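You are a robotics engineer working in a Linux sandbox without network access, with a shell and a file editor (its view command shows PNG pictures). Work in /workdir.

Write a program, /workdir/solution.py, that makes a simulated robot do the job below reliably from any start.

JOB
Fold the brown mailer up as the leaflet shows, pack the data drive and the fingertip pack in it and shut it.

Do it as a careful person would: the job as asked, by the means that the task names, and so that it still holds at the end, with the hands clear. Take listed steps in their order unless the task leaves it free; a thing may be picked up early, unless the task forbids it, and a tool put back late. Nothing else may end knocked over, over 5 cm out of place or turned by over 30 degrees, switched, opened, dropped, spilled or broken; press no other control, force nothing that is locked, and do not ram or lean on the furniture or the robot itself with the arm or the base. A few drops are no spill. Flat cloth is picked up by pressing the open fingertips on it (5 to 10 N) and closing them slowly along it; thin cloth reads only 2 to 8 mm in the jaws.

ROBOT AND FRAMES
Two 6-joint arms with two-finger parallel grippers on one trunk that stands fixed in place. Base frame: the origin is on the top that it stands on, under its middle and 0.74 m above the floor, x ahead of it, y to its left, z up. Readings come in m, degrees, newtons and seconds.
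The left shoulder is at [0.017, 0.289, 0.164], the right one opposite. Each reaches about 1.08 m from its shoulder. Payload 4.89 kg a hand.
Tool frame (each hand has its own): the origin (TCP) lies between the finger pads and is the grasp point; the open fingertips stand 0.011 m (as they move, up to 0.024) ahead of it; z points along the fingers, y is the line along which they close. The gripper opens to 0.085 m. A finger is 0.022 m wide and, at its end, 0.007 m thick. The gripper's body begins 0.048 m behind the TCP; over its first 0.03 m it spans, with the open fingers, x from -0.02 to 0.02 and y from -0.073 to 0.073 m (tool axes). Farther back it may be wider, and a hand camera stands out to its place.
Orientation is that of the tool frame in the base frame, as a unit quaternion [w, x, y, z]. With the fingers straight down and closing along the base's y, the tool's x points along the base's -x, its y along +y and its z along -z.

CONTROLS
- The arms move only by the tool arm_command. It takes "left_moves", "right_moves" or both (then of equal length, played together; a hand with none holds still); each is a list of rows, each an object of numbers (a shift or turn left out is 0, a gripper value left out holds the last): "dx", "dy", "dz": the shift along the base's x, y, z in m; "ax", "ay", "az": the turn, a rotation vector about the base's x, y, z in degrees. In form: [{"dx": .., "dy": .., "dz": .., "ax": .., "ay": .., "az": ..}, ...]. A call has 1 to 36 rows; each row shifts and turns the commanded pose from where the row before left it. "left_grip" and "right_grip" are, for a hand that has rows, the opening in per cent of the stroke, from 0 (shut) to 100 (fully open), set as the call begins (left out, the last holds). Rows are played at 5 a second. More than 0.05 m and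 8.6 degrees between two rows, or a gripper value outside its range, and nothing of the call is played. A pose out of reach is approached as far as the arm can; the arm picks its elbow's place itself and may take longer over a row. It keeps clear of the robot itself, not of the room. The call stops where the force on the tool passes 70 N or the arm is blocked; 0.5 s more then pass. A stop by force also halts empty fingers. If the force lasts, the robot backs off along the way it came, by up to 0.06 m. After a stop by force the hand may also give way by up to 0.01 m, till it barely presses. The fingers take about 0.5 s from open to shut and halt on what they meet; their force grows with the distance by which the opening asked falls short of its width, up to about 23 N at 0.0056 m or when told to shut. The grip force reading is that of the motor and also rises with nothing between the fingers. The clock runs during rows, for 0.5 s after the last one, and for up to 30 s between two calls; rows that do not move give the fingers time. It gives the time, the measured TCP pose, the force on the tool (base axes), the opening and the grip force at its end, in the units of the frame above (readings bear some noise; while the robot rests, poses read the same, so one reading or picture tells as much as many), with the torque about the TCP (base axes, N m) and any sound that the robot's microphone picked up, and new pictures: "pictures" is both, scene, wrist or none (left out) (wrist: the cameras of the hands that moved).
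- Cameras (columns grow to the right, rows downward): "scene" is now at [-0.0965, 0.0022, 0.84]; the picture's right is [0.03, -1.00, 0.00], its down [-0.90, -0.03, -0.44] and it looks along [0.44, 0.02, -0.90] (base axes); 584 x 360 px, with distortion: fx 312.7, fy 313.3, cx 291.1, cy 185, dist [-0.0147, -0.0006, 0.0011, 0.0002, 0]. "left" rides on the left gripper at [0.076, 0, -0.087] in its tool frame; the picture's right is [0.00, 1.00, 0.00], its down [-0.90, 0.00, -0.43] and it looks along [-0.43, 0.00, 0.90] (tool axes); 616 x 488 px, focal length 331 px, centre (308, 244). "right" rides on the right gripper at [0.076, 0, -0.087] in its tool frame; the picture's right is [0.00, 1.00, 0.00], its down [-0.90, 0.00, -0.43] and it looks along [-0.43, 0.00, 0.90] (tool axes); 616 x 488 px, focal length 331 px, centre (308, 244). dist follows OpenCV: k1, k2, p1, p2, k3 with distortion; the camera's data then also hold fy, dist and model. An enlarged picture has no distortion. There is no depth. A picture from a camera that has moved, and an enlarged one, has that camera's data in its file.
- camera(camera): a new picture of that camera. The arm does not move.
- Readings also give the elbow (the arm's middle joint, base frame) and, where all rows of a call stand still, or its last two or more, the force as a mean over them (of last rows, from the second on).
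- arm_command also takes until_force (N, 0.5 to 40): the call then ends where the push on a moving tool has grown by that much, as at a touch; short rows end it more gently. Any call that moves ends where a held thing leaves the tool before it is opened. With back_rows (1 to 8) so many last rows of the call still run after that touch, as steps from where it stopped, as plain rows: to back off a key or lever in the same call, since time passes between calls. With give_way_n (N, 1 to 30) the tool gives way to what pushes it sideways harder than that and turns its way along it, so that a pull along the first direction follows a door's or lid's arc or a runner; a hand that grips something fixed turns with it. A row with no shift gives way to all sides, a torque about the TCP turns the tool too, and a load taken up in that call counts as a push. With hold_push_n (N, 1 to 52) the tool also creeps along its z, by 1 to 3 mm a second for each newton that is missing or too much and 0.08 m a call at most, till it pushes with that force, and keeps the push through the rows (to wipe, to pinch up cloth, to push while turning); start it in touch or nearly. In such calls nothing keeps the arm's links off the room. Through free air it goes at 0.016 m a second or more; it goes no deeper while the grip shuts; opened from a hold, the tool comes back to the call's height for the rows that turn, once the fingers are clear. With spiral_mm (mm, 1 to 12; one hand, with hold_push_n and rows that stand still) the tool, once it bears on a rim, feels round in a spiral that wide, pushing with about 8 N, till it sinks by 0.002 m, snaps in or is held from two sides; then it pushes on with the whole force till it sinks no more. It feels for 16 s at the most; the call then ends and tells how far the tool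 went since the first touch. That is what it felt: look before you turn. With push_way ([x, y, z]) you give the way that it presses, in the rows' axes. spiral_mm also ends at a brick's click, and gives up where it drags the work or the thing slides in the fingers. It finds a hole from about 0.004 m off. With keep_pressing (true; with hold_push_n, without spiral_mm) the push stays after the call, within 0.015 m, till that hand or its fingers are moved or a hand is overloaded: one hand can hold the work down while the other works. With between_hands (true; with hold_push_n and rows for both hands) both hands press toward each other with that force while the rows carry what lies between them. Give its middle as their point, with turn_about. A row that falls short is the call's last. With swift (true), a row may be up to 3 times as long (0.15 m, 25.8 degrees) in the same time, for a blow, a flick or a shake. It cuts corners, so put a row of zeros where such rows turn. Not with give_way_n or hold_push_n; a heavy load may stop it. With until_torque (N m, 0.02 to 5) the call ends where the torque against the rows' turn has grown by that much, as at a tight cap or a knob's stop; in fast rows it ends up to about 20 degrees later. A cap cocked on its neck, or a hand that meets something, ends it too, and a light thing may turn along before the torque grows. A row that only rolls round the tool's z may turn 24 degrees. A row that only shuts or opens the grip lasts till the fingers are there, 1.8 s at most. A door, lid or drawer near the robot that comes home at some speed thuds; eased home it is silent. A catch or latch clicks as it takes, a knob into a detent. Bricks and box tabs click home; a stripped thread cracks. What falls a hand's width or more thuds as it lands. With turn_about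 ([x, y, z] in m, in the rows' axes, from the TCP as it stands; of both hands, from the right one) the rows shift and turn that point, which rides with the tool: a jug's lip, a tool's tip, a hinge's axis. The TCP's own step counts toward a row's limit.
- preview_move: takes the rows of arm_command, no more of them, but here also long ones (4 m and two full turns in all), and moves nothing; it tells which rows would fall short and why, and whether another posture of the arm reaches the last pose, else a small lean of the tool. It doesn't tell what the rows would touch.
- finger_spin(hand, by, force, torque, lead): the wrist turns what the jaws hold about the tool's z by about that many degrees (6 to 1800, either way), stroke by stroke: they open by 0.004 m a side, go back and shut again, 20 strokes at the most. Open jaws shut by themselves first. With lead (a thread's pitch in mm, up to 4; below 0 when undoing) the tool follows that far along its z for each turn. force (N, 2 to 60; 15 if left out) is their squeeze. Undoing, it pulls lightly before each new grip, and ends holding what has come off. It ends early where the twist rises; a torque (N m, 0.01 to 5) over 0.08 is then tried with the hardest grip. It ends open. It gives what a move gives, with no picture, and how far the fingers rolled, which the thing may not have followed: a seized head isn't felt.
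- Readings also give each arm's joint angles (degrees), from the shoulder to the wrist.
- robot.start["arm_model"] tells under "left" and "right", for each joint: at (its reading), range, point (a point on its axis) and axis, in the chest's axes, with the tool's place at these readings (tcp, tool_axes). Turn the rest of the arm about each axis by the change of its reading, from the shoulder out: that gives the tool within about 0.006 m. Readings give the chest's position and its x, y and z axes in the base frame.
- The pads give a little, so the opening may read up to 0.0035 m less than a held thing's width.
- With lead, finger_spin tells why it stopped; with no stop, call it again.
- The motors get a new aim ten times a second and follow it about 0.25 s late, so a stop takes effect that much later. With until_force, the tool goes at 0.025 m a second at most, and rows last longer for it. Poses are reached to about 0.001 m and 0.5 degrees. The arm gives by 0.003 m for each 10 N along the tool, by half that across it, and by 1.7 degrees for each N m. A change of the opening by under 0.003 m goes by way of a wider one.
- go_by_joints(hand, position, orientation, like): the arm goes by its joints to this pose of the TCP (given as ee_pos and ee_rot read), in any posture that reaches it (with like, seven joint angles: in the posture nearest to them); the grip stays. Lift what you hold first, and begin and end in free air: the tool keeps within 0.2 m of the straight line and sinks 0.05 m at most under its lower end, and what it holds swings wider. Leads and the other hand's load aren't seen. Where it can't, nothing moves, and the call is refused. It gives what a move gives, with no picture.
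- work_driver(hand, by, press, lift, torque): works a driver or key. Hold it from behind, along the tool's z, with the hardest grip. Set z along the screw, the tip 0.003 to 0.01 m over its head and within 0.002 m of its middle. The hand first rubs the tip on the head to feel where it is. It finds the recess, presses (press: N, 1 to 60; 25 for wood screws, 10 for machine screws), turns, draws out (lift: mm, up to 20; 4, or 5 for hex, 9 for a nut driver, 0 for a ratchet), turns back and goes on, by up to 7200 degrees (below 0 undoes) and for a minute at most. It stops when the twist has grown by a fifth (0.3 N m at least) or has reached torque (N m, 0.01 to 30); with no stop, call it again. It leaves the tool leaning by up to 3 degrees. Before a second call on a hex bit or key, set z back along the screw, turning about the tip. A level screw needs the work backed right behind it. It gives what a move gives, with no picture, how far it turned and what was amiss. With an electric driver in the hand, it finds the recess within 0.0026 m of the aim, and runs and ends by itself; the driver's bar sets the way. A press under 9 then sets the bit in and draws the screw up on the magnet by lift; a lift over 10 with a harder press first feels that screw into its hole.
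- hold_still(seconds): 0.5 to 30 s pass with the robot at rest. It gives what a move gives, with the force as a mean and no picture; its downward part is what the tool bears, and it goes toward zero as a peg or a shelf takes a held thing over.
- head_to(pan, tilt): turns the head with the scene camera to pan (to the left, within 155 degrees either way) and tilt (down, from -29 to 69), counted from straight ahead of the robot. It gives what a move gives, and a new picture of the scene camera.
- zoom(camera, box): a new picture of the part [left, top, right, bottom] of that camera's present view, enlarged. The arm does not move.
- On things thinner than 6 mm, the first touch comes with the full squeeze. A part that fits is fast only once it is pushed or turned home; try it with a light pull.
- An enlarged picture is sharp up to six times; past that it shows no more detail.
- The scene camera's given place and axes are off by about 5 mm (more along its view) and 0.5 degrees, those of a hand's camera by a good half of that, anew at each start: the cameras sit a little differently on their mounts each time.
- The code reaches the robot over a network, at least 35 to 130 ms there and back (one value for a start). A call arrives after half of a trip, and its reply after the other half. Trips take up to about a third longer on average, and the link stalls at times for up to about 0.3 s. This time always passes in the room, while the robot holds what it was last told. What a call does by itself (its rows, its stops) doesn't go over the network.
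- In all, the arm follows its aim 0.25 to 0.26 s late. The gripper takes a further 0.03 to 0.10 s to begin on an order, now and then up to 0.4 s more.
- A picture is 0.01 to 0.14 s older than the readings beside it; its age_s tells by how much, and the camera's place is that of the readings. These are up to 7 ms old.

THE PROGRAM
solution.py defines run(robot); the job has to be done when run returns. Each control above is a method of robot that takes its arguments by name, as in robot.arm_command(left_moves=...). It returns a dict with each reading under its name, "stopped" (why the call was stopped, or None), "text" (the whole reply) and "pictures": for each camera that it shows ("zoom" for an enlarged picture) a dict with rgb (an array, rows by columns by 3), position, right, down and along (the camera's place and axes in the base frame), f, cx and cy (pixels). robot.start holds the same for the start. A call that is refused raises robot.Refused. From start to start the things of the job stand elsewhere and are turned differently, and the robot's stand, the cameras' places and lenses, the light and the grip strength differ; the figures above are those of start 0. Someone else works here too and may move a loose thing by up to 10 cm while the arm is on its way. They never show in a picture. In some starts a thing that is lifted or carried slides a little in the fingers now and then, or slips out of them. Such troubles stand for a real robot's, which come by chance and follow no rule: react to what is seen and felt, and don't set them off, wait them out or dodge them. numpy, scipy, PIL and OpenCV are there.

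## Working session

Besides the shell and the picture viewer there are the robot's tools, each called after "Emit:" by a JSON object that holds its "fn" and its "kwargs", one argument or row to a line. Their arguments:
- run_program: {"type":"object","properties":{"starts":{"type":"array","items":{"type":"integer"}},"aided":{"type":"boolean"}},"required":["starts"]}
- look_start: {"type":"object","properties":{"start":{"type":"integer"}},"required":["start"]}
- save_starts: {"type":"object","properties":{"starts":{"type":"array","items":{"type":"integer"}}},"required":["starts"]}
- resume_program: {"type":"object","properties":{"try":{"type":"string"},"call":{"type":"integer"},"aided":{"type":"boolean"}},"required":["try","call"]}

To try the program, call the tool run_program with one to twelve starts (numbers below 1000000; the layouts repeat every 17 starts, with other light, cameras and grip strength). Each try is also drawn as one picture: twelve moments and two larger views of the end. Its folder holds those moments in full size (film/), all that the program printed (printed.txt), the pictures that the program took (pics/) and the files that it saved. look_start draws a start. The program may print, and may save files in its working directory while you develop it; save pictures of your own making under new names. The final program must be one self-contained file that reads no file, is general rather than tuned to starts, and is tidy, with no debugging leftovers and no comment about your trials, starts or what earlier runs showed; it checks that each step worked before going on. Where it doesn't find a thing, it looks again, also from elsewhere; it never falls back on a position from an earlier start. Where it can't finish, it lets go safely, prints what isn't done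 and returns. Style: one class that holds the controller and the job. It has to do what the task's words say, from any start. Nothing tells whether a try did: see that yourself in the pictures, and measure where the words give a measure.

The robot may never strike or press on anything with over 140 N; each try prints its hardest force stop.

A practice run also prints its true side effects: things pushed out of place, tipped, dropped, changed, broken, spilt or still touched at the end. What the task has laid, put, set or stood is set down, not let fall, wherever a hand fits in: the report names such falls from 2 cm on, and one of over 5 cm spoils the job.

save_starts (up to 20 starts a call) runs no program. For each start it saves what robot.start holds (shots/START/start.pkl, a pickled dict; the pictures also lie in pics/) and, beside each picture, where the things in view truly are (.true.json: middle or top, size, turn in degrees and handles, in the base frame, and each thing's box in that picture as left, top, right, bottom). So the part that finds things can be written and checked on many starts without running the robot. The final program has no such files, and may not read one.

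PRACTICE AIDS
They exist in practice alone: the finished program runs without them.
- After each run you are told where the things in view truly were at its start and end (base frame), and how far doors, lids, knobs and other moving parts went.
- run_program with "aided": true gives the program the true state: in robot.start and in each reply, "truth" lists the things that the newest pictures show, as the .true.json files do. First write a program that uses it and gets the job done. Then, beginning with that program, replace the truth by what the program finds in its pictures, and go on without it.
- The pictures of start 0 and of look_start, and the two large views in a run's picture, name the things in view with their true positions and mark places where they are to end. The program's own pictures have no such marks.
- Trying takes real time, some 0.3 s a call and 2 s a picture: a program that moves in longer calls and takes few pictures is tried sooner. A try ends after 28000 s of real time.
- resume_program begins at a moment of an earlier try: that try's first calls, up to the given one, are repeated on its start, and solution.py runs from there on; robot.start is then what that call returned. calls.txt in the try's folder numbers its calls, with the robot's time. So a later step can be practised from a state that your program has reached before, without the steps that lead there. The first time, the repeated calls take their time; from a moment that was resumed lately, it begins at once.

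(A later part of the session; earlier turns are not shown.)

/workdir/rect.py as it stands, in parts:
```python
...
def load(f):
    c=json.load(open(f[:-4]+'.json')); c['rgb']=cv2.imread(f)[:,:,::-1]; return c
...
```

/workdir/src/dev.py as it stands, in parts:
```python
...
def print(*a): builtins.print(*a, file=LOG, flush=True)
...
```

```bash
cd /workdir; sed -n 1,290p src/60_job.py
```

```text
    # ------------------------------------------------------------ moving the things

    def grasps(self, start, into_box):
        """Ways to grasp a thing at start, the safest first, each with the room (mm) that the arm has to keep.

        The grasp leans along the thing's length, alike at both ends of the way so that the thing is set down flat.
        Only on the way to a spot on the table may the jaws come at it askew, and turn it as they shut.
        """
        if into_box:
            leans = (25, 0), (20, 0), (30, 0), (15, 0), (35, -8), (40, -16), (40, 0), (45, -24)
            rounds = (8, 0), (0, 0)
        else:
            leans = (25, 0), (10, 0), (35, 0), (45, 0), (55, 0), (35, 18), (48, 18)
            rounds = [*itertools.product((8, 0), (0, 12, -12, 24, -24)), (0, 32), (0, -32)]
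        own = LEFT if start[1] > 0 else RIGHT
        for (room, skew), hand, (lean, offset), spin, flip in itertools.product(
                rounds, (own, -own), leans, (180, 0), (0, 180)):
            grasp = lean, spin, offset, skew
            pick = item_grasp(start + vec(0, 0, flip), 2, *grasp)
            if arm_model(hand, pick, 85)[0] and not any(alike(pick, tried) for tried in self.tried_grasps):
                yield room, dict(hand=hand, flip=flip, grasp=grasp, pick=pick)

    def plan_transfer(self, name, goals, height, mailer=None):
        """A way to take a thing at this height to one of the places in goals: on the table, or in the given mailer."""
        start, width = self.items[name], ITEMS[name][2]
        surface = CARD if mailer else 0
        plates = self.obstacles(mailer, besides=name)
        body = rods(*[(vec(-35, y, 10), vec(35, y, 10), 12, 4) for y in (-16, 16)])
        for room, plan in self.grasps(start, into_box=bool(mailer)):
            hand, pick, grasp = plan['hand'], plan['pick'], plan['grasp'][:3]
            held = item_grasp(vec(0, 0, 0), 2, *grasp)
            load = np.c_[held[1].inv().apply(body[:, :3] - held[0]), body[:, 3]]
            for x, y, z in ((430, 320, 260), (540, 450, 330), (380, 600, 330), (600, 200, 400)):
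                aside = vec(x, -hand * y, z), parked(-hand)[1]
                around = self.spheres(-hand, aside), plates, self.edge
                if (path_clearance(hand, column(pick, (85, 40, 0)), 85, *around) < room
                        or not route(hand, parked(hand), shifted(pick, 0, 0, 70), 85, *around)):
                    continue
                for goal in goals:
                    put = item_grasp(goal, surface + 2, *grasp)
                    if path_clearance(hand, column(put, (85, 50, 25, 0)), width + 8, *around) < room / 2:
                        continue
                    carry = route(hand, shifted(pick, 0, 0, height), shifted(put, 0, 0, height - surface),
                                  width, *around, load)
                    if carry and all(pose[0][0] < max(self.edge - 15, pick[0][0]) for pose in carry):
                        return dict(plan, aside=aside, height=height, carry=carry, put=put, goal=goal)
        return None

    def close_on(self, name, plan):
        """Take a last look at a thing from just above it, feel the way down round it, and shut the jaws."""
        hand, planned = plan['hand'], self.items[name]

        def grasp(z):
            yaw = planned[2] + wrap(self.items[name][2] - planned[2], 180) + plan['flip']
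            return item_grasp(vec(*self.items[name][:2], yaw), z, *plan['grasp'])

        self.tried_grasps.append(plan['pick'])
        self.travel(-hand, plan['aside'])
        self.travel(hand, grasp(72), gap=85)
        there = self.spot_item(name, [self.view(HAND[hand]), self.zoom_on(planned)], planned, 0.45)
        moved = self.items[name] - planned
        if not there or np.linalg.norm(moved[:2]) > 20 or abs(wrap(moved[2], 180)) > 12:
            raise RuntimeError(f'the {name} is not where it was')
        self.play({hand: [grasp(z) for z in (72, 50, 25)]})
        if self.play({hand: line(self.aim[hand], grasp(2), 5)}, until_force=8):
            self.play({hand: column(self.aim[hand], (20, 40))})
            raise RuntimeError(f'a finger meets something on the way down to the {name}')
        for gap in (ITEMS[name][2] + 16, ITEMS[name][2] + 5):
            self.play({hand: column(grasp(2), (0, 0))}, gap)
        self.grip(hand, 0, rest=1)

    def transfer(self, name, plan):
        """Carry a thing along a plan. If the way is barred, it is taken back and set down where it lay."""
        hand, width = plan['hand'], ITEMS[name][2]

        def check_hold():
            if not self.holds(hand, width):
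                raise RuntimeError(f'the {name} is not in the jaws')

        def lower(pose):
            self.play({hand: line(self.aim[hand], shifted(pose, 0, 0, -3), 10)}, until_force=5, carrying=True)
            return self.aim[hand][0][2] - pose[0][2]

        self.close_on(name, plan)
        pick = self.aim[hand]
        lift = column(pick, span(0, plan['height'], 15))
        try:
            for path in (lift, plan['carry']):
                check_hold()
                self.play({hand: path}, carrying=True)
            check_hold()
            if lower(plan['put']) > 28:
                raise RuntimeError(f'the {name} caught on something on its way down')
            self.items[name] = plan['goal']
        except RuntimeError:
            if self.holds(hand, width):
                way = [pick, *lift, *plan['carry'], plan['put']]
                self.play({hand: way[nearest_on(way, self.aim[hand])[0]:0:-1] + lift[:1]}, carrying=True)
                lower(pick)
            raise
        finally:
            self.grip(hand, min(max(self.opening(hand), width) + 10, 85))
            rise = max(plan['height'] + 28 - self.aim[hand][0][2], 35)
            self.play({hand: column(self.aim[hand], span(0, rise, 15))})

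    def relocate(self, name):
        """Set a thing down at a spot that is clear of the blank's sweep and easy to pick from."""
        side = LEFT if self.items[name][1] > 0 else RIGHT
        spots = [vec(x, side * y, yaw)
                 for y in (405, 370) for x in (min(self.edge - 62, 300), 265) for yaw in (0, -side * 25)]
        others = [place for other, place in self.items.items() if other != name]
        spots = [spot for spot in spots if all(np.linalg.norm(spot[:2] - place[:2]) > 100 for place in others)]
        plan = spots and self.plan_transfer(name, spots, 20)
        if not plan:
            raise RuntimeError(f'no hand can take the {name} where it lies')
        self.transfer(name, plan)
        self.park(plan['hand'])
        self.park(-plan['hand'])
        self.find_item(name)

    def plan_packing(self, name, place, fold):
        """The way into the free half of the box that stands at place."""
        sides = [LEFT, RIGHT] if self.items[name][1] > 0 else [RIGHT, LEFT]
        for _, v in self.packed.values():
            sides = [-np.sign(v)]
        goals = [place + rz(place[2]).apply((-4, side * 35, 0)) for side in sides]
        return self.plan_transfer(name, goals, 85, mailer_plates(place, fold))

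    def look_inside(self, name):
        """Tell whether a thing lies in the box."""
        hand = max(HAND, key=lambda hand: np.linalg.norm(self.aim[hand][0] - parked(hand)[0]) - self.aim[hand][0][2])
        self.park(-hand)
        self.travel(hand, overview(hand, self.place[0] + 120, hand * self.place[1] + 20, 22, 0), gap=85)
        found = inside_box(self.view(HAND[hand]), self.place, name)
        self.park(hand)
        if found is not None:
            self.packed[name] = found
        return found is not None

    def pack(self, name, again):
        self.square_up()
        if again:
            if self.look_inside(name):
                return
            self.find_item(name)
        plan = self.plan_packing(name, self.place, self.fold)
        if not plan:
            self.relocate(name)
            plan = self.plan_packing(name, self.place, self.fold)
        if not plan:
            raise RuntimeError(f'no way is found to take the {name} into the box')
        self.transfer(name, plan)
        if not self.look_inside(name):
            raise RuntimeError(f'the {name} is not seen in the box')

    # ------------------------------------------------------------ the flat blank and its end walls

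    def corner_fingers(self, side, place, room, heights):
        """A finger of each hand at opposite corners of the blank, in the base frame.

        It is lower where the card sags over the table's edge, and leans more where it is near its own shoulder.
        """
        goals = {}
        for hand in HAND:
            corner = to_base(place, (vec(-hand * side * 76, hand * 180, 0), DOWN))[0]
            sag = np.clip((corner[0] - self.edge - 20) / 4, 0, 5)
            lean = np.interp(np.hypot(corner[0] - 60, corner[1] - 420 * hand), [170, 270], [30, 10])
            goals[hand] = to_base(place, corner_finger(hand, side, room, heights[hand] - sag, lean))
        return goals

    def plan_turn(self):
        """Which side's ears to hang over the table's edge, the blank's places on its way there, and the things in the way.

        A blank that lies near a shoulder is slid toward the middle before it is turned.
        """
        plans = []
        for side, offset, slide in itertools.product((LEFT, RIGHT), (90, 60, 30, 0), (0, 0.6, 1)):
            goal = vec(self.edge - 63, -side * offset, -90 * side)
            if not all(arm_model(-end * side, to_base(goal, ear_pinch(end, side, angle, away)), 30)[0]
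                       for end in (FRONT, BACK) for angle, away in ((0, 60), (30, 70), (45, 0), (90, 0), (135, 0))):
                continue
            between = self.place + slide * vec(self.edge - 110 - self.place[0], -self.place[1], 0)
            places = sliding(self.place, between) + sliding(between, goal)
            room, gaps = 20, dict.fromkeys(self.items, 25)
            for place in [self.place] + places[::-4]:
                fingers = self.corner_fingers(side, place, 6, dict.fromkeys(HAND, 5))
                for hand in HAND:
                    room = min(room, clearance(hand, fingers[hand], 0, self.spheres(-hand, fingers[-hand]), [], self.edge))
                plates = mailer_plates(place, {}).values()
                for name, lies in self.items.items():
                    rim = rz(lies[2]).apply(ring(*ITEMS[name][0][:2], 2)) + vec(*lies[:2], 0)
                    gaps[name] = min(gaps[name], *(plate_distance(plate, rim).min() for plate in plates))
            in_way = [name for name, gap in gaps.items() if gap < 4]
            score = (room + 20 * min(room, 0) + sum(gaps.values()) / 4 - 25 * len(in_way) - 15 * slide
                     - abs(goal[2] - self.place[2]) / 8)
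            plans.append((score, side, places, in_way))
        return max(plans, key=lambda plan: plan[0])[1:]

    def turn_blank(self):
        """Slide the blank, caged between two fingers, until the ears of one side hang over the table's edge."""
        side, places, in_way = self.plan_turn()
        self.first_side, goal = side, places[-1]
        if near(self.place, goal, 10, 4):
            return goal
        for name in ITEMS:
            if name in in_way or not self.plan_packing(name, self.packing_place(), FORMED):
                self.find_item(name)
                self.relocate(name)
                self.check_place(HAND)

        def fingers_to(room, z, **options):
            self.reach_both(self.corner_fingers(side, self.place, room, dict.fromkeys(HAND, z)), **options)

        self.swing_both(self.corner_fingers(side, self.place, 12, dict.fromkeys(HAND, 80)), gap=0)
        self.check_place(HAND)
        fingers_to(12, 6)
        fingers_to(12, -2, step=3, rest=1)
        fingers_to(1.5, -0.3, step=3, rest=1)
        heights = dict.fromkeys(HAND, -0.3)
        for stretch in np.array_split(places, len(places) // 8 + 1):
            steps = [self.corner_fingers(side, place, 1.5, heights) for place in stretch]
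            self.play({hand: [step[hand] for step in steps] for hand in HAND})
            self.place = stretch[-1]
            for hand in HAND:
                position, push = self.measured(hand)[0], self.force(hand)[2]
                if position[0] < self.edge:
                    above = position[2] - self.aim[hand][0][2] + heights[hand] + 0.3
                    change = max(push - 2, 0) / 2.7 if push > 1.5 else -above
                    heights[hand] = np.clip(heights[hand] + 0.7 * change, -2.5, 1.5)
        fingers_to(6, 4)
        fingers_to(10, 120)
        return goal

    def fold_end_walls(self, again):
        """Pinch an ear of each end wall and fold the wall far over, so that it springs back to upright."""
        self.look(HAND, WALL_DOUBTS if again else ())
        flat = not any(self.fold.get(('wall', end)) for end in (FRONT, BACK))
        goal = self.turn_blank() if flat else self.place
        side = self.first_side
        hands = {BACK: side, FRONT: -side}
        self.swing_both({hand: to_base(self.place, (vec(end * 150, side * 200, 180), pointing((0, -0.4 * side, -1), (end, 0, 0))))
                         for end, hand in hands.items()})
        self.look()
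        if not near(self.place, goal, 14, 5):
            raise RuntimeError('the blank is not at the edge of the table')
        angles = {end: self.fold.get(('wall', end), 0) for end in hands}

        def pinches(least, away):
            return {hand: to_base(self.place, ear_pinch(end, side, max(angles[end], least), away)) for end, hand in hands.items()}

        def fold(end, angle):
            self.sweep(hands[end], lambda a: ear_pinch(end, side, a), angles[end], angle, 6, rest=1)
            angles[end] = self.fold['wall', end] = angle
            self.check_pinch(hands[end])

        self.reach_both(pinches(30, 70), gap=30)
        self.reach_both(pinches(0, 60))
        self.reach_both(pinches(0, 0), step=15, rest=1)
        self.reach_both(pinches(0, 0), gap=0, rest=2)
        for hand in HAND:
            self.check_pinch(hand)
        self.check_place()
        for end, seconds, after in ((FRONT, 6, 40), (BACK, 5, 76)):
            fold(end, 135)
            self.wait(seconds)
            fold(end, after)
        self.carry(HAND, vec(self.edge - 73, np.clip(goal[1], -30, 30), -90 * side))
        self.let_go(side, 70)
        self.overfold_back_wall(side)
        fold(FRONT, 75)
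        self.let_go(-side, 70)
        self.fold.update({('wall', FRONT): 80, ('wall', BACK): 82, 'lid': 0})
        self.look(doubts=WALL_DOUBTS)
        if self.fold['wall', FRONT] < 60 or self.fold['wall', BACK] < 70:
            raise RuntimeError('the end walls do not stand')

    def overfold_back_wall(self, hand):
        """The lid's weight pulls the back wall down, so it is pushed further over than a pinch can take it."""
        start = back_wall_push(hand, 68, 12)
        self.swing_to(hand, shifted(start, -30, hand * 150, 30), gap=0)
        self.reach(hand, start)
        self.sweep(hand, lambda a: back_wall_push(hand, a), 68, 158, 5, rest=1)
        self.wait(8)
        self.sweep(hand, lambda a: back_wall_push(hand, a), 158, 78, 5)
        self.shift(hand, -20, hand * 190, 60)

    # ------------------------------------------------------------ the side walls

    def packing_place(self):
        return vec(self.edge - 95, 0, 0)
```

```bash
cd /workdir; sed -n 291,560p src/60_job.py; cat src/dev.py
```

```text
    def hold_front_wall(self, hand):
        angle = self.fold['wall', FRONT]
        self.shift(hand, 0, 0, 50)
        self.swing_to(hand, front_wall_pinch(hand, angle, 80), gap=60)
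        self.check_place()
        self.pinch(hand, front_wall_pinch(hand, angle))
        self.sweep(hand, lambda a: front_wall_pinch(hand, a), angle, 89, 7.5, rest=1)
        self.fold['wall', FRONT] = 89
        self.check_place()

    def square_up(self):
        """Find the open box, and slide it back to its place if it has left it."""
        self.look(HAND)
        off = self.place - self.packing_place()
        if not -10 < off[0] < 28 or abs(off[1]) > 25 or abs(off[2]) > 7:
            hand = LEFT if off[1] > 0 else RIGHT
            self.hold_front_wall(hand)
            self.carry([hand], self.packing_place())
            self.let_go(hand)
            self.park(hand)
            self.look(HAND)

    def fold_ear(self, end, side):
        """Push an ear far over, so that it springs back to square."""
        wall, start = self.fold['wall', end], -20 if end == BACK else -5
        first = ear_push(end, side, start, wall, 8)
        outside = shifted(first, end * (22 if end == BACK else 6), 0, 0)
        self.swing_to(side, shifted(outside, 0, side * 80, 60), gap=0)
        self.reach(side, outside)
        self.reach(side, first, step=10)
        self.sweep(side, lambda a: ear_push(end, side, a, wall), start, 153, 7, rest=1)
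        self.wait(6)
        self.sweep(side, lambda a: ear_push(end, side, a, wall), 153, 65, 10)
        self.shift(side, 0, side * 50, 50)
        self.fold['ear', end, side] = 89

    def right_back_wall(self, side):
        """Push the lid's wing forward, so that the back ear lies low enough for the side wall to roll over it."""
        def at(u, up=0):
            return touching((u, side * 122, 145 + up), (-1, 0, 0), leaning(side, 0, 10))

        self.swing_to(side, shifted(at(-110, 60), 0, side * 70, 0), gap=0)
        self.reach(side, at(-135, 40))
        self.reach(side, at(-130))
        self.reach(side, at(-56), step=12, rest=3)
        self.reach(side, at(-95), step=4)
        self.shift(side, 0, side * 80, 0)
        self.fold['wall', BACK] = 86

    def roll_side(self, side):
        """Raise the outer wall from below, then roll the inner wall over the ears between the closing fingers."""
        self.swing_to(side, (vec(30, side * 290, 60), from_side(side, 70)), gap=0)
        self.reach(side, (vec(30, side * 285, -50), from_side(side, 100)))
        self.reach(side, side_wall_push(side, 0, 25))
        self.sweep(side, lambda a: side_wall_push(side, a), 0, 90, 6, rest=1)
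        self.wait(3)
        self.shift(side, 0, 0, 15, count=2, gap=50)
        self.reach(side, side_roll(side, 0, 80), count=5, gap=80, rest=1)
        self.fold.update(side_angles(side, 90, 88, 92))
        for gap, start, end in ((80, 0, 90), (55, 90, 122), (38, 122, 146), (27, 146, 160), (18, 160, 170)):
            self.sweep(side, lambda bend: side_roll(side, bend, gap), start, end, 7, gap=gap, rest=1)
        self.reach(side, with_tip_at((0, side * 104.3, 20), from_side(side, 0, 20)), count=4, gap=0, rest=3)
        self.grip(side, 8, rest=2)
        self.grip(side, 12)
        self.grip(side, 40)
        self.withdraw(side, 90)

    def seat_tabs(self, side):
        """Press on the wall's top until its tabs are home in their slots."""
        def at(u, z):
            return touching((u, side * 101, z), UP, from_side(side, 0, 15))

        self.reach(side, at(-15, 80), gap=0)
        self.reach(side, at(-15, 57), step=3, rest=3)
        self.reach(side, at(-15, 66), step=4)
        self.reach(side, at(-15, 117))
        self.shift(side, 30, side * 60, 80)

    def side_locked(self, side):
        self.look(doubts=[side_doubts(side)])
        return self.fold['outer', side] > 80

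    def close_side(self, side, again):
        """One hand holds the box by its front wall and turns this side to the table's edge; the other folds."""
        holder = -side
        if again or side != self.first_side:
            self.look(HAND, [side_doubts(side)] if again else ())
        self.hold_front_wall(holder)
        if self.fold['outer', side] < 80:
            self.carry([holder], vec(self.edge - 83, 0, -50 * side))
            self.look()
            for _ in range(3):
                for end in (BACK, FRONT):
                    if self.fold.get(('ear', end, side), 0) < 60:
                        self.fold_ear(end, side)
                self.look(HAND, [[{('ear', end, side): angle} for angle in (-15, 10, 35)] for end in (BACK, FRONT)])
                if min(self.fold['ear', end, side] for end in (BACK, FRONT)) > 60:
                    break
            else:
                raise RuntimeError('an ear is not folded in')
            for attempt in range(3):
                if attempt or again or side == self.first_side:
                    self.right_back_wall(side)
                self.roll_side(side)
                if self.side_locked(side):
                    self.seat_tabs(side)
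                    if self.side_locked(side):
                        break
            else:
                raise RuntimeError('the side wall springs open again')
            self.fold['wall', BACK] = 89
            self.park(side)
        self.carry([holder], vec(self.edge - 83, 30 * side, 0) if side == self.first_side else self.packing_place())
        self.let_go(holder)
        self.park(holder)

    # ------------------------------------------------------------ the lid

    def hold_tuck(self, hand, depth):
        pinch = tuck_pinch(hand, depth)
        self.swing_to(hand, withdrawn(pinch, depth + 30), gap=80)
        self.check_place()
        self.pinch(hand, pinch)
        self.check_place()

    def fold_wing(self, side):
        """One hand holds the lid by its tuck flap; the other folds the wing far over, so that it stays square."""
        self.square_up()
        self.hold_tuck(-side, 66)
        start = wing_push(side, -5, 12)
        self.swing_to(side, shifted(start, 30, side * 20, 110), gap=0)
        self.reach(side, shifted(start, 0, 0, 70))
        self.reach(side, start)
        self.sweep(side, lambda a: wing_push(side, a), -5, 160, 8, rest=1)
        self.wait(6)
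        self.sweep(side, lambda a: wing_push(side, a), 160, 70, 12)
        self.shift(side, 20, side * 20, 90)
        self.fold['wing', side] = 92
        self.park(side)
        self.let_go(-side, 90)
        self.park(-side)
        self.look(HAND, [[{('wing', side): angle} for angle in (0, 30, 55)]])
        if self.fold['wing', side] < 80:
            raise RuntimeError('the wing is not folded in')

    def crease_tuck(self, hand):
        """Fold the tuck flap only to square: its spring against the front wall is what holds the lid shut."""
        self.hold_tuck(hand, 38)
        self.sweep(hand, lambda a: tuck_pinch(hand, 38, min(a, 18), max(a - 18, 0.3 * a)), 0, 122, 6, rest=1)
        self.wait(4)
        self.sweep(hand, lambda a: tuck_pinch(hand, 38, 6 + (a - 56) / 4, a), 104, 56, 6)
        self.let_go(hand, 60)
        self.fold.update(lid=3, tuck=58)

    def shut_lid(self, again):
        """One hand steers the tuck flap in behind the front wall while the other backs the box."""
        pusher, backer = RIGHT, LEFT
        if again:
            self.look(HAND, LID_DOUBTS)
        if self.fold['lid'] < 15:
            self.square_up()
        if self.fold.get('tuck', 0) < 40:
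            self.crease_tuck(pusher)
            self.look([backer], LID_DOUBTS)
            if self.fold['tuck'] < 40:
                raise RuntimeError('the tuck flap is not folded')
        if self.fold['lid'] < 68:
            self.tuck_in(pusher, backer)
        else:
            self.swing_to(pusher, shifted(lid_press(pusher, 81), 0, 0, 60), gap=LID_GAP)
            self.reach(pusher, lid_press(pusher, 81), step=5)
        self.sweep(pusher, lambda a: lid_press(pusher, a), 81, 91, 1.2, rest=1)
        self.wait(8)
        self.fold.update(lid=89, tuck=91)
        self.shift(pusher, 0, 0, 8, step=4)
        self.shift(pusher, 0, 0, 72)
        self.park(pusher)
        self.wait(5)
        self.look(HAND, LID_DOUBTS)
        if self.fold['lid'] < 85:
            raise RuntimeError('the lid does not stay shut')

    def tuck_in(self, pusher, backer):
        lid, tuck = self.fold['lid'], self.fold['tuck']
        if lid < 15:
            lids, tucks = [6, 20, 35, 55, 66, 73], [56, 76, 92, 110, 115, 112]
        else:
            lids, tucks = [lid + 2, max(55, lid + 8), 66, 73], [tuck - 2, 110, 115, 112]

        def push(angle, away=0):
            return tuck_push(pusher, angle, np.interp(angle, lids, tucks), away)

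        def push_on(start, end):
            self.sweep(pusher, push, start, end, 1.5 if lid < 15 else 0.5, rest=1)
            self.fold.update(lid=end - 4, tuck=np.interp(end, lids, tucks))

        self.swing_to(pusher, shifted(push(lids[0], 40), 50, 0, 30), gap=LID_GAP)
        self.reach(pusher, push(lids[0], 25))
        self.check_place([backer])
        self.reach(pusher, push(lids[0]))
        backed = max(33, lids[0])
        push_on(lids[0], backed)
        stop = touching((-68, backer * 25, 45), (-1, 0, 0), leaning(backer, -4, 14), 85)
        self.travel(backer, to_base(self.place, shifted(stop, -15, backer * 70, 190)), gap=85)
        self.reach(backer, shifted(stop, -12, backer * 15, 80))
        self.reach(backer, shifted(stop, -12, 0, 0))
        self.reach(backer, stop, step=4)
        pressed = max(52, lids[1] - 3)
        push_on(backed, pressed)
        lag = {hand: rz(-self.place[2]).apply(self.measured(hand)[0] - self.aim[hand][0])[0] for hand in HAND}
        self.place = self.place + vec(*cs(self.place[2]), 0) * (lag[backer] - lag[pusher] - 1.5)
        push_on(pressed, 74)
        self.sweep(pusher, lambda a: lid_press(pusher, a), 73.5, 81, 0.7, rest=1)
        self.fold.update(lid=80, tuck=96)
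        self.reach(backer, shifted(stop, -12, 0, 0))
        self.reach(backer, shifted(stop, -12, backer * 40, 190))
        self.park(backer)

    # ------------------------------------------------------------ the whole job

    def steps(self):
        """What is to be done, the method that does it (told whether it is a repeat), and how often it may be tried."""
        return [
            ('finding the blank and the things', lambda again: self.survey(), 3),
            ('folding the front and back walls', self.fold_end_walls, 5),
            ('closing the first side wall', lambda again: self.close_side(self.first_side, again), 4),
            ('closing the second side wall', lambda again: self.close_side(-self.first_side, again), 4),
            *[(f'packing the {name}', lambda again, name=name: self.pack(name, again), 6) for name in ITEMS],
            *[(f'folding the {HAND[side]} wing', lambda again, side=side: self.fold_wing(side), 4) for side in HAND],
            ('shutting the lid', self.shut_lid, 5),
        ]

    def attempt(self, title, step, tries):
        blocks = 0
        for number in range(tries):
            try:
                if number:
                    self.clear_hands()
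                step(number > 0)
                return True
            except (RuntimeError, self.robot.Refused) as setback:
                print(f'While {title}: {setback}')
                blocks += 'blocked' in str(setback)
                if blocks > 1:
                    break
        return False

    def run(self):
        steps = self.steps()
        for number, (title, step, tries) in enumerate(steps):
            if not self.attempt(title, step, tries):
                self.attempt('letting go', lambda again: self.clear_hands(), 1)
                print('Not done:', ', '.join(title for title, _, _ in steps[number:]))
                return
        print('The mailer is folded, packed and shut.')


def run(robot):
    MailerJob(robot).run()


# ================= dev only
import pickle, sys, time, builtins
LOG = open('log.txt', 'w')
def print(*a): builtins.print(*a, file=LOG, flush=True)
np.set_printoptions(precision=0, suppress=True, linewidth=200)
SHORT = {'front wall': ('wall', 1), 'back wall': ('wall', -1), 'lid': 'lid', 'tuck flap': 'tuck'}
for _n, _s in (('right', 1), ('left', -1)):
    SHORT.update({_n + ' front ear': ('ear', 1, _s), _n + ' back ear': ('ear', -1, _s), _n + ' outer wall': ('outer', _s),
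                  _n + ' wall top': ('top', _s), _n + ' inner wall': ('inner', _s), _n + ' lid wing': ('wing', _s)})
def nm(k):
    if isinstance(k, str): return k
    if k[0] == 'wall': return 'FW' if k[1] > 0 else 'BW'
    if k[0] == 'ear': return ('f' if k[1] > 0 else 'b') + 'e' + '+-'[k[2] < 0]
    return k[0][0].upper() + '+-'[k[1] < 0]
class Spy:
    def __init__(s, robot): s.r = robot; s.start = robot.start; s.Refused = robot.Refused; s.T = {}; s.new = {}; s.n = 0; s.t = 0; s.note(robot.start)
    def note(s, r):
        tr = r.get('truth') or []
        if isinstance(tr, dict): tr = tr['things']
        for t in tr:
            n = t['name'].replace('brown mailer ', '').replace('brown ', ''); s.T[n] = t; s.new[n] = t
        s.t = r.get('time', s.t)
    def __getattr__(s, name):
        def f(**k):
            r = getattr(s.r, name)(**k); s.n += 1; s.note(r); return r
        return f
_locate = locate_mailer
def locate_mailer(*a):
    Dev.share, _, Dev.seen = r = _locate(*a); return r
class Dev(MailerJob):
    FORCE = 16
    def __init__(s, robot): super().__init__(Spy(robot)); s.logs = []; s.views = []; s.states = {}
    def where(s):
        f = sys._getframe(2); o = []
        while f:
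            if f.f_code.co_name not in ('play', 'follow', 'sweep', 'reach', 'reach_both', 'swing_both', 'swing_to', 'shift', 'withdraw', 'grip', 'wait', 'travel', '<lambda>', 'attempt', 'run', 'call', 'look', 'check_place', '<module>'): o.append(f'{f.f_code.co_name}:{f.f_lineno}')
            f = f.f_back
        return o[0] if o else ''
    def say(s, *a): print(f'#{s.robot.n} {s.robot.t:.0f}s', *a)
    def call(s, control, **k):
        super().call(control, **k); r = s.reply
        std = ('time', 'left_', 'right_', 'chest', 'head pan', 'left joints allow', 'right joints allow', 'camera', 'picture', 'stops so far', 'hardest press')
        ex = ' | '.join(l for l in r['text'].split('\n') if l and not l.startswith(std)) if control != 'head_to' else ''
        ex = ex.replace('the force on the tool changed by as much as was asked', 'touch').replace('the commanded pose', 'cmd').split('; cmd')[0]
        F = {h: s.force(h) for h in HAND}
        if control == 'arm_command' and max(np.linalg.norm(f) for f in F.values()) > s.FORCE or (ex and 'hold' not in control) or 'heard' in ex:
            s.say('f', s.where(), *[f"{HAND[h][0]}{rz(-s.place[2]).apply(F[h])} g{s.opening(h):.0f}" for h in HAND if np.linalg.norm(F[h]) > 4], ex[:150])
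    def play(s, *a, **k):
        r = super().play(*a, **k)
        s.states[s.robot.n] = pickle.dumps({n: v for n, v in vars(s).items() if n in ('aim', 'gap', 'white', 'camera_error', 'edge', 'place', 'fold', 'first_side', 'items', 'packed')})
        return r
    def make_view(s, camera, picture):
        v = super().make_view(camera, picture); s.views.append(v); return v
    def true_place(s):
        t = s.robot.T.get('mailer')
        return vec(t['centre'][0] * 1000, t['centre'][1] * 1000, t['yaw'] - 90) if t else np.full(3, np.nan)
    def sweep(s, *a, **k):
        r = super().sweep(*a, **k); w = s.where()
        if w.split(':')[0] in ('push_on', 'shut_lid', 'tuck_in'):
            s.robot.new = {}; s.robot.camera(camera='scene'); T = {SHORT[n]: t['now'] for n, t in s.robot.new.items() if n in SHORT}
            s.say('P', w, 'off', s.true_place() - s.place, *[f'{nm(k)}{T[k]:.0f}' for k in ('lid', 'tuck', ('wall', 1), ('wall', -1), ('wing', 1), ('wing', -1)) if k in T], *[rz(-s.place[2]).apply(s.force(h)) for h in HAND])
        return r
    def look_inside(s, name):
        s.views = []; r = super().look_inside(name); t = s.robot.T.get(name)
        s.say('inside', name[:4], s.packed.get(name), t and (np.array(t['centre']) * 1000, t['yaw'], t['tilt'])); s.keep('inside', name=name, place=s.place); return r
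    def keep(s, kind, **k):
        s.logs.append(dict(kind=kind, call=s.robot.n, truth=dict(s.robot.new), views=[{n: (cv2.imencode('.jpg', np.clip(x * 180, 0, 255).astype(np.uint8), [cv2.IMWRITE_JPEG_QUALITY, 95, cv2.IMWRITE_JPEG_SAMPLING_FACTOR, 0x111111])[1] if n == 'rgb' else cv2.imencode('.png', x.astype(np.uint8))[1] if n == 'clear' else x) for n, x in v.items() if n not in ('brown', 'blue', 'dark', 'bright')} for v in s.views[-3:]], **k))
    def look(s, hands=(), doubts=()):
        s.robot.new = {}; s.views = []; before = s.place, dict(s.fold)
        try: return super().look(hands, doubts)
        finally:
            e = s.place - s.true_place(); e[2] = wrap(e[2]); T = {SHORT[n]: t['now'] for n, t in s.robot.new.items() if n in SHORT}
            s.last = getattr(s, 'last', {})
            o = ' '.join(f"{nm(k)}{a:.0f}" + (f"/{s.seen[k]:.0f}" if k in s.seen and abs(s.seen[k] - a) > 6 else '') for k, a in T.items() if abs(a - s.last.get(k, 0)) > 2.5 or (k in s.seen and abs(s.seen[k] - a) > 12))
            s.last.update(T)
            s.say('L', s.where(), s.place, 'moved', s.place - before[0], 'err', e, f'q{s.share:.2f}', o, *[f'{nm(k)}->{v:.0f}' for k, v in s.fold.items() if abs(v - before[1].get(k, 0)) > 9])
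            s.keep('look', before=before, after=(s.place, dict(s.fold), dict(s.seen)), doubts=doubts, where=s.where())
    def spot_item(s, name, views, near=None, least=0.7):
        r = super().spot_item(name, views, near, least); t = s.robot.T.get(name)
        tp = vec(t['centre'][0] * 1000, t['centre'][1] * 1000, t['yaw']) if t else np.full(3, np.nan)
        e = s.items.get(name, np.zeros(3)) - tp; e[2] = wrap(e[2], 180)
        s.say('I', s.where(), name[:4], r, 'true', tp, 'err', e, 'tilt', t and t['tilt'], 'z', t and t['centre'][2]); s.views = list(views); s.keep('item', name=name, near=near, where=s.where()); s.views = []
        return r
    def survey(s):
        super().survey(); s.say('survey', s.place, 'err', np.round(s.place - s.true_place(), 1).tolist(), 'edge', s.edge)
    def plan_turn(s):
        r = super().plan_turn(); s.say('turn', r[0], r[1][-1], len(r[1]), r[2]); return r
    def transfer(s, name, plan):
        s.say('transfer', name[:4], plan['hand'], plan['grasp'], plan['flip'], plan['goal']); super().transfer(name, plan)
    def save(s):
        pickle.dump(s.logs, open('looks.pkl', 'wb')); pickle.dump((s.states, {n: v for n, v in (s.scene or {}).items() if n in ('camera', 'position', 'axes', 'focal', 'centre', 'dist')}), open('states.pkl', 'wb'))
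    def restore(s, state, scene):
        vars(s).update(pickle.loads(state)); s.packed = s.packed or {}; vars(s).pop('seen', None); s.scene = dict(scene, rgb=np.zeros((360, 584, 3)))
def run(robot):
    job = Dev(robot); t = time.process_time()
    try: job.run()
    finally:
        job.say('end cpu', round(time.process_time() - t)); job.save()
```

```bash
cd /workdir; cat dry3.py; echo ------; cat dry2.py; cat tmp/show.sh
```

```text
"""random layouts with one random disturbance: python dry3.py from to"""
exec(open('dry2.py').read().split("if __name__")[0])
import io,contextlib
class D3(Dry):
    def attempt(s,t,step,n): return MailerJob.attempt(s,t,step,min(n,3))
    def look(s,*a,**k):
        if all(s.gap[h]>0 for h in HAND) or not s.fold.get(('wall',1)):
            s.k-=1
            if s.k==0:
                while True:
                    a_,r=s.rng.uniform(0,360),s.rng.uniform(30,100); d=vec(*(r*np.array(cs(a_))),s.rng.uniform(-15,15)); p=s.place+d
                    pl=mailer_plates(p,s.fold)
                    if p[0]<s.edge-45 and min((plate_distance(q,MAST[:2,:3])-50).min() for q in pl.values())>0: break
                s.place=p; s.notes.append(f'MOVED to {p} in '+[f.name for f in traceback.extract_stack() if f.filename=='job' and f.name!='check_place'][-1]); return 50
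        return 0
def layout(seed):
    rng=np.random.default_rng(seed); i=int(rng.integers(17)); E=EE[i]
    while True:
        p=vec(E-rng.uniform(125,175),np.clip(rng.normal(0,80),-180,180),rng.uniform(-30,30)); pl=mailer_plates(p,{})
        if min((plate_distance(q,MAST[:1,:3])-50).min() for q in pl.values())>-200: break
    items=[]
    for n,sg in zip(ITEMS,(-1,1)):
        while True:
            q=vec(rng.uniform(40,E-95),p[1]+sg*rng.uniform(250,420),rng.uniform(-180,180)); rim=rz(q[2]).apply(ring(*ITEMS[n][0][:2],2))+vec(*q[:2],0)
            if min(plate_distance(x,rim).min() for x in pl.values())>15 and np.hypot(rim[:,0]-60,rim[:,1]-420*sg).min()>100 and np.hypot(q[0]-60,q[1]-420*sg)>138: break
        items.append(q)
    j=D3(i,items,p); j.rng=rng; j.k=int(rng.integers(1,26)); return j
if __name__=='__main__':
  for seed in range(int(sys.argv[1]),int(sys.argv[2])):
    t0=time.time(); j=layout(seed); p=j.place.copy(); it=[x.copy() for x in j.items.values()]
    with contextlib.redirect_stdout(io.StringIO()) as o: j.run()
    msg=[l for l in o.getvalue().split('\n') if l and 'not where it was' not in l and 'is folded' not in l]
    bad={w:sorted(b-{'left hits tuck','right hits tuck'} if 'fold_wing' in w else b) for w,b in j.bad.items()}; bad={w:b for w,b in bad.items() if b}; wall=[(m,w) for w,m in j.wall.items() if m<20]
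    print(seed,'BAD' if msg or bad or wall else 'ok',j.edge,p,*it,'; '.join(j.notes) if msg or bad or wall else '',f'cpu {time.time()-t0:.0f}',*sorted(set(msg)),bad or '',wall or '',flush=True)
------
"""kinematic dry run of src/*: python dry2.py LAYOUT... (env SIDE, V=1)"""
import glob,sys,os,pickle,time,traceback,json
for f in sorted(glob.glob('src/[1-6]*.py'))[:4]: exec(compile(open(f).read(),f,'exec'))
SRC=open('src/50_control.py').read()+open('src/60_job.py').read(); exec(compile(SRC,'job','exec')); LINES=SRC.split('\n')
import dry,arm,geo
np.set_printoptions(precision=0,suppress=True,linewidth=200)
L=[((298,-397,86),(193,295,-58)),((294,-283,77),(216,434,-118)),((295,-452,24),(318,262,113)),((236,-417,20),(130,278,111)),((60,-160,110),(237,571,-157)),((226,-377,58),(207,379,145)),((245,-449,-172),(162,283,-114)),((82,-269,-84),(288,357,-80)),((203,-366,-79),(166,289,148)),((257,-428,-24),(127,248,-178)),((251,-317,-144),(199,273,-169)),((241,-348,160),(40,245,109)),((153,-307,-16),(187,296,29)),((196,-360,-24),(233,412,-20)),((272,-331,65),(284,338,-145)),((227,-351,53),(200,316,-92)),((276,-390,60),(190,277,-52))]
EE=[438,438,438,338,438,388,388,388,388,438,388,338,438,388,388,438,388]
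class Robot:
    class Refused(Exception): pass
class Dry(MailerJob):
    def __init__(s,i,items=None,place=None):
        s.i=i; r=Robot(); r.start=pickle.load(open(f'shots/{i}/start.pkl','rb')); s.held=None; s.bad={}; s.wall={}; s.rows=0; s.calls=0
        t=[t for t in json.load(open(f'shots/{i}/pics/000_scene.true.json'))['things'] if t['name']=='brown mailer'][0]
        s.P={h:MailerJob.measured(type('x',(),{'reply':r.start}),h) for h in HAND}; s.gap={1:85,-1:85}
        super().__init__(r); s.place=vec(t['centre'][0]*1000,t['centre'][1]*1000,t['yaw']-90) if place is None else place; s.edge=EE[i]; arm.EDGE[0]=EE[i]/1000
        s.items={n:vec(*p) for n,p in zip(ITEMS,items or L[i])}; s.notes=[]
    def measured(s,h): return s.P[h]
    def opening(s,h): return s.gap[h] or s.held or 2.6
    def force(s,h): return vec(0,0,0)
    def call(s,c,**k):
        s.reply=dict(text='',stopped=None); s.calls+=1
        if c=='hold_still': s.rows+=5*k['seconds']
        if c!='arm_command': return
        st=[f for f in traceback.extract_stack() if f.filename=='job' and f.name not in('play','follow','sweep','reach','reach_both','swing_both','swing_to','shift','withdraw','grip','let_go','travel','<lambda>','attempt','run')]
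        where='/'.join(f'{f.name}:{f.lineno}' for f in st[-2:]); n=max(len(v) for a,v in k.items() if 'moves' in a); s.rows+=n+3
        for i in range(n):
            for h in HAND:
                if HAND[h]+'_moves' in k:
                    w=k[HAND[h]+'_moves'][i]; d=vec(w['dx'],w['dy'],w['dz'])*1000; a=vec(w['ax'],w['ay'],w['az']); assert np.linalg.norm(d)<50 and np.linalg.norm(a)<8.6
                    s.P[h]=(s.P[h][0]+d,Rot.from_rotvec(np.radians(a))*s.P[h][1])
            for h in HAND:
                sp=np.vstack(arm_model(h,s.P[h],0)[1][:2]); m=(sp[:,0]-sp[:,3]).min()-(s.edge-740); w0=where.split(':')[0]; s.wall[w0]=min(s.wall.get(w0,999),round(m))
            if os.environ.get('FAST') or (i%2 and i<n-1): continue
            pr=dry.problems({HAND[h]:(s.P[h][0]/1000,s.P[h][1]) for h in HAND})
            if not any(x in where for x in ('carry','overfold_back_wall','fold:','push_on','crease_tuck')):
              pl={n:p for n,p in mailer_plates(s.place,s.fold).items() if plate_corners(p)[:,2].max()>10}
              for h in HAND:
                up,lo,bo,fi=arm_model(h,s.P[h],s.gap[h])[1]; sp=np.vstack([lo,bo])
                for nm,p in pl.items():
                    x=(plate_distance(p,sp[:,:3])-sp[:,3]).min()
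                    if x<0: pr.append(f'{HAND[h]} hits {nm}'.replace("'",''))
            for h in HAND:
                if 'transfer' in where or 'close_on' in where or 'lower' in where: break
                sp=s.spheres(h)[21:]
                for nm,p in s.items.items():
                    if nm not in s.packed and (plate_distance(item_plates(nm,p)[nm],sp[:,:3])-sp[:,3]).min()<3: pr.append(f'{HAND[h]} hits {nm}')
            if pr: s.bad.setdefault(where,set()).update(pr)
    def packing_place(s):
        p=super().packing_place()
        if os.environ.get('PX'): p[0]=s.edge-float(os.environ['PX'])
        return p
    def view(s,c): pass
    def zoom(s,*a): pass
    def look(s,*a,**k): return 0
    def spot_item(s,*a): return True
    def look_inside(s,n):
        global inside_box
        inside_box=lambda v,p,n: to_box(p,(vec(*s.items[n][:2],0),DOWN))[0][:2]
        return super().look_inside(n)
    def survey(s):
        for v in ((380,150,22,0),(440,300,0,90)): s.swing_both({h:overview(h,*v) for h in HAND},gap=85)
        s.swing_both({h:parked(h) for h in HAND})
    def plan_turn(s):
        r=super().plan_turn(); s.notes.append(f'side {r[0]} y {r[1][-1][1]:.0f} n{len(r[1])}{"" if abs(r[1][1][2]-s.place[2])>1e-6 else " slide"} way {[n[0] for n in r[2]]}'); return r
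    def transfer(s,name,plan):
        s.notes.append(f"{name[0]}:{HAND[plan['hand']][0].upper()}{plan['grasp']}t{plan['flip']}"+('' if abs(plan['aside'][0][1])==320 else f"aside{plan['aside'][0]}")+f"->{plan['goal']}"); s.held=50
        super().transfer(name,plan); s.held=None
    def attempt(s,t,step,n): return super().attempt(t,step,1)
if __name__=='__main__':
  for i in sys.argv[1:]:
    t0=time.time(); j=Dry(int(i)); p=j.place.copy()
    import io,contextlib
    with contextlib.redirect_stdout(io.StringIO()) as o: j.run()
    print(i,EE[int(i)],p,'; '.join(j.notes),f'{j.calls} calls {j.rows/5:.0f}s cpu {time.time()-t0:.0f}',o.getvalue().replace('The mailer is folded, packed and shut.','')[:150].strip())
    print('   wall',sorted([(m,w) for w,m in j.wall.items() if m<90]))
    for w,b in j.bad.items(): print('    ',w,sorted(b))
cat "$@" | grep -c " ok "; cat "$@" | grep -v " ok " | sed -E 's/ +/ /g; s/\. / /g; s/\.\]/]/g; s/Not done: ([a-z ]*)[a-z, ]*/Not done: \1 /' | cut -c1-${W:-560}
creep saturates: rest=0.595*max after ~8 s hold (130->77).
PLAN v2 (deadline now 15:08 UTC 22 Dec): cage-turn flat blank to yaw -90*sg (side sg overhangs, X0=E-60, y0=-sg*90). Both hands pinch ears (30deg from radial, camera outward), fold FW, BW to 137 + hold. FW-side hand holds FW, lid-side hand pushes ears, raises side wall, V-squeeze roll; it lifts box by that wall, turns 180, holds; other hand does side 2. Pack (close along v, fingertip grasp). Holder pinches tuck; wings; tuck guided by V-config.
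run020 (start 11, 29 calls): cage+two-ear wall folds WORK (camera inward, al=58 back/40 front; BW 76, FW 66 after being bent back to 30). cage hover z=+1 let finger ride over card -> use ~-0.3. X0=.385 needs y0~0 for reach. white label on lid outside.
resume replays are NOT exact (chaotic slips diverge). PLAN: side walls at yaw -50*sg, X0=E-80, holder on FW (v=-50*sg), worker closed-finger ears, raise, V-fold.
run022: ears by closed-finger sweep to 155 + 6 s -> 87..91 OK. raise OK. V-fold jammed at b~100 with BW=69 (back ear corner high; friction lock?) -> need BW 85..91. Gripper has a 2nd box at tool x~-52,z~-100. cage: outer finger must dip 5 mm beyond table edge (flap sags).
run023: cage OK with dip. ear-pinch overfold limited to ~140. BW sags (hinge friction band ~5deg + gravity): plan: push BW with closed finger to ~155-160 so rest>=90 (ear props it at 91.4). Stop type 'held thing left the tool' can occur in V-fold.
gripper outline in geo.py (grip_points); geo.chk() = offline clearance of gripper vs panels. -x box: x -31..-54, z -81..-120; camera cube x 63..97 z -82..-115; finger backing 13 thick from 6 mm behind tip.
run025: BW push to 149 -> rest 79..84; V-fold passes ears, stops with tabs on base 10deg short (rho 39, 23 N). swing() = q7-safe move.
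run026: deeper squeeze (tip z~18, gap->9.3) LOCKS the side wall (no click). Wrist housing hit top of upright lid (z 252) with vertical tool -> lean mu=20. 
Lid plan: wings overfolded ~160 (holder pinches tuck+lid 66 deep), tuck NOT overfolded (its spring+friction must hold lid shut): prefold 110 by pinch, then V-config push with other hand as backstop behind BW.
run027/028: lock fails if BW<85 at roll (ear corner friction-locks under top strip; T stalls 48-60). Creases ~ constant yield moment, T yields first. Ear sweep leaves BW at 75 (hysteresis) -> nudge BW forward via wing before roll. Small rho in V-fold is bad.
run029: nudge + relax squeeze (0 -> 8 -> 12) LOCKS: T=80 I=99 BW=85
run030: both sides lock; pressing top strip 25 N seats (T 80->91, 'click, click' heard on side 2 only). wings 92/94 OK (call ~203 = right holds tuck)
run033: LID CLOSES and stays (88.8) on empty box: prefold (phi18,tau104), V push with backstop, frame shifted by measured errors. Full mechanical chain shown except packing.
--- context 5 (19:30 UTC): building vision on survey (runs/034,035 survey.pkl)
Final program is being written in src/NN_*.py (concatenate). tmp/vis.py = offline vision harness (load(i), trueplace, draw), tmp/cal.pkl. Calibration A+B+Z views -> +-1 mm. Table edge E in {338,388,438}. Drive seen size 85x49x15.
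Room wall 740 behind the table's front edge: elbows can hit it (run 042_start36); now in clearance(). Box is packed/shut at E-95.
```

```bash
cd /workdir; ls shots | head -40; python - <<'E'
import json,glob
for s in range(17):
    f=glob.glob(f'shots/{s}/**/*scene*.true.json',recursive=True)
    if not f: print(s,'none'); continue
    d=json.load(open(f[0])); 
    th=d['things'] if isinstance(d,dict) else d
    o=[]
    for t in th:
        if t['name'] in('brown mailer','data drive','fingertip pack'): o.append((t['name'][:6],[round(x*1000) for x in t['centre'][:2]],round(t['yaw'])))
    print(s,o)
E
```

```text
0
1
10
11
12
13
14
15
16
2
3
4
5
6
7
8
9
0 [('brown ', [309, -43], 115), ('data d', [298, -397], 86), ('finger', [193, 295], -58)]
1 [('brown ', [269, 108], 76), ('data d', [294, -283], 77), ('finger', [216, 434], -118)]
2 [('brown ', [278, -135], 64), ('finger', [318, 262], 113)]
3 [('brown ', [184, -84], 80), ('data d', [236, -417], 20), ('finger', [130, 278], 111)]
4 [('brown ', [297, 178], 60), ('data d', [60, -160], 110), ('finger', [237, 571], -157)]
5 [('brown ', [227, 51], 108), ('data d', [226, -377], 58), ('finger', [207, 379], 145)]
6 [('brown ', [261, -47], 70), ('finger', [162, 283], -114)]
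7 [('brown ', [250, 56], 102), ('data d', [82, -269], -84), ('finger', [288, 357], -80)]
8 [('brown ', [213, -11], 72), ('data d', [203, -366], -79), ('finger', [166, 289], 148)]
9 [('brown ', [278, -25], 79), ('data d', [257, -428], -23), ('finger', [127, 248], -178)]
10 [('brown ', [240, -12], 82), ('data d', [251, -317], -144), ('finger', [199, 273], -169)]
11 [('brown ', [170, -1], 79), ('data d', [241, -348], 160), ('finger', [40, 245], 109)]
12 [('brown ', [277, -54], 100), ('data d', [153, -307], -16), ('finger', [187, 296], 29)]
13 [('brown ', [251, -4], 70), ('data d', [196, -360], -24)]
14 [('brown ', [258, 24], 106), ('data d', [272, -331], 65), ('finger', [284, 338], -145)]
15 [('brown ', [281, 9], 118), ('data d', [227, -351], 53), ('finger', [200, 316], -92)]
16 [('brown ', [255, -44], 102), ('data d', [276, -390], 60), ('finger', [190, 277], -52)]
```

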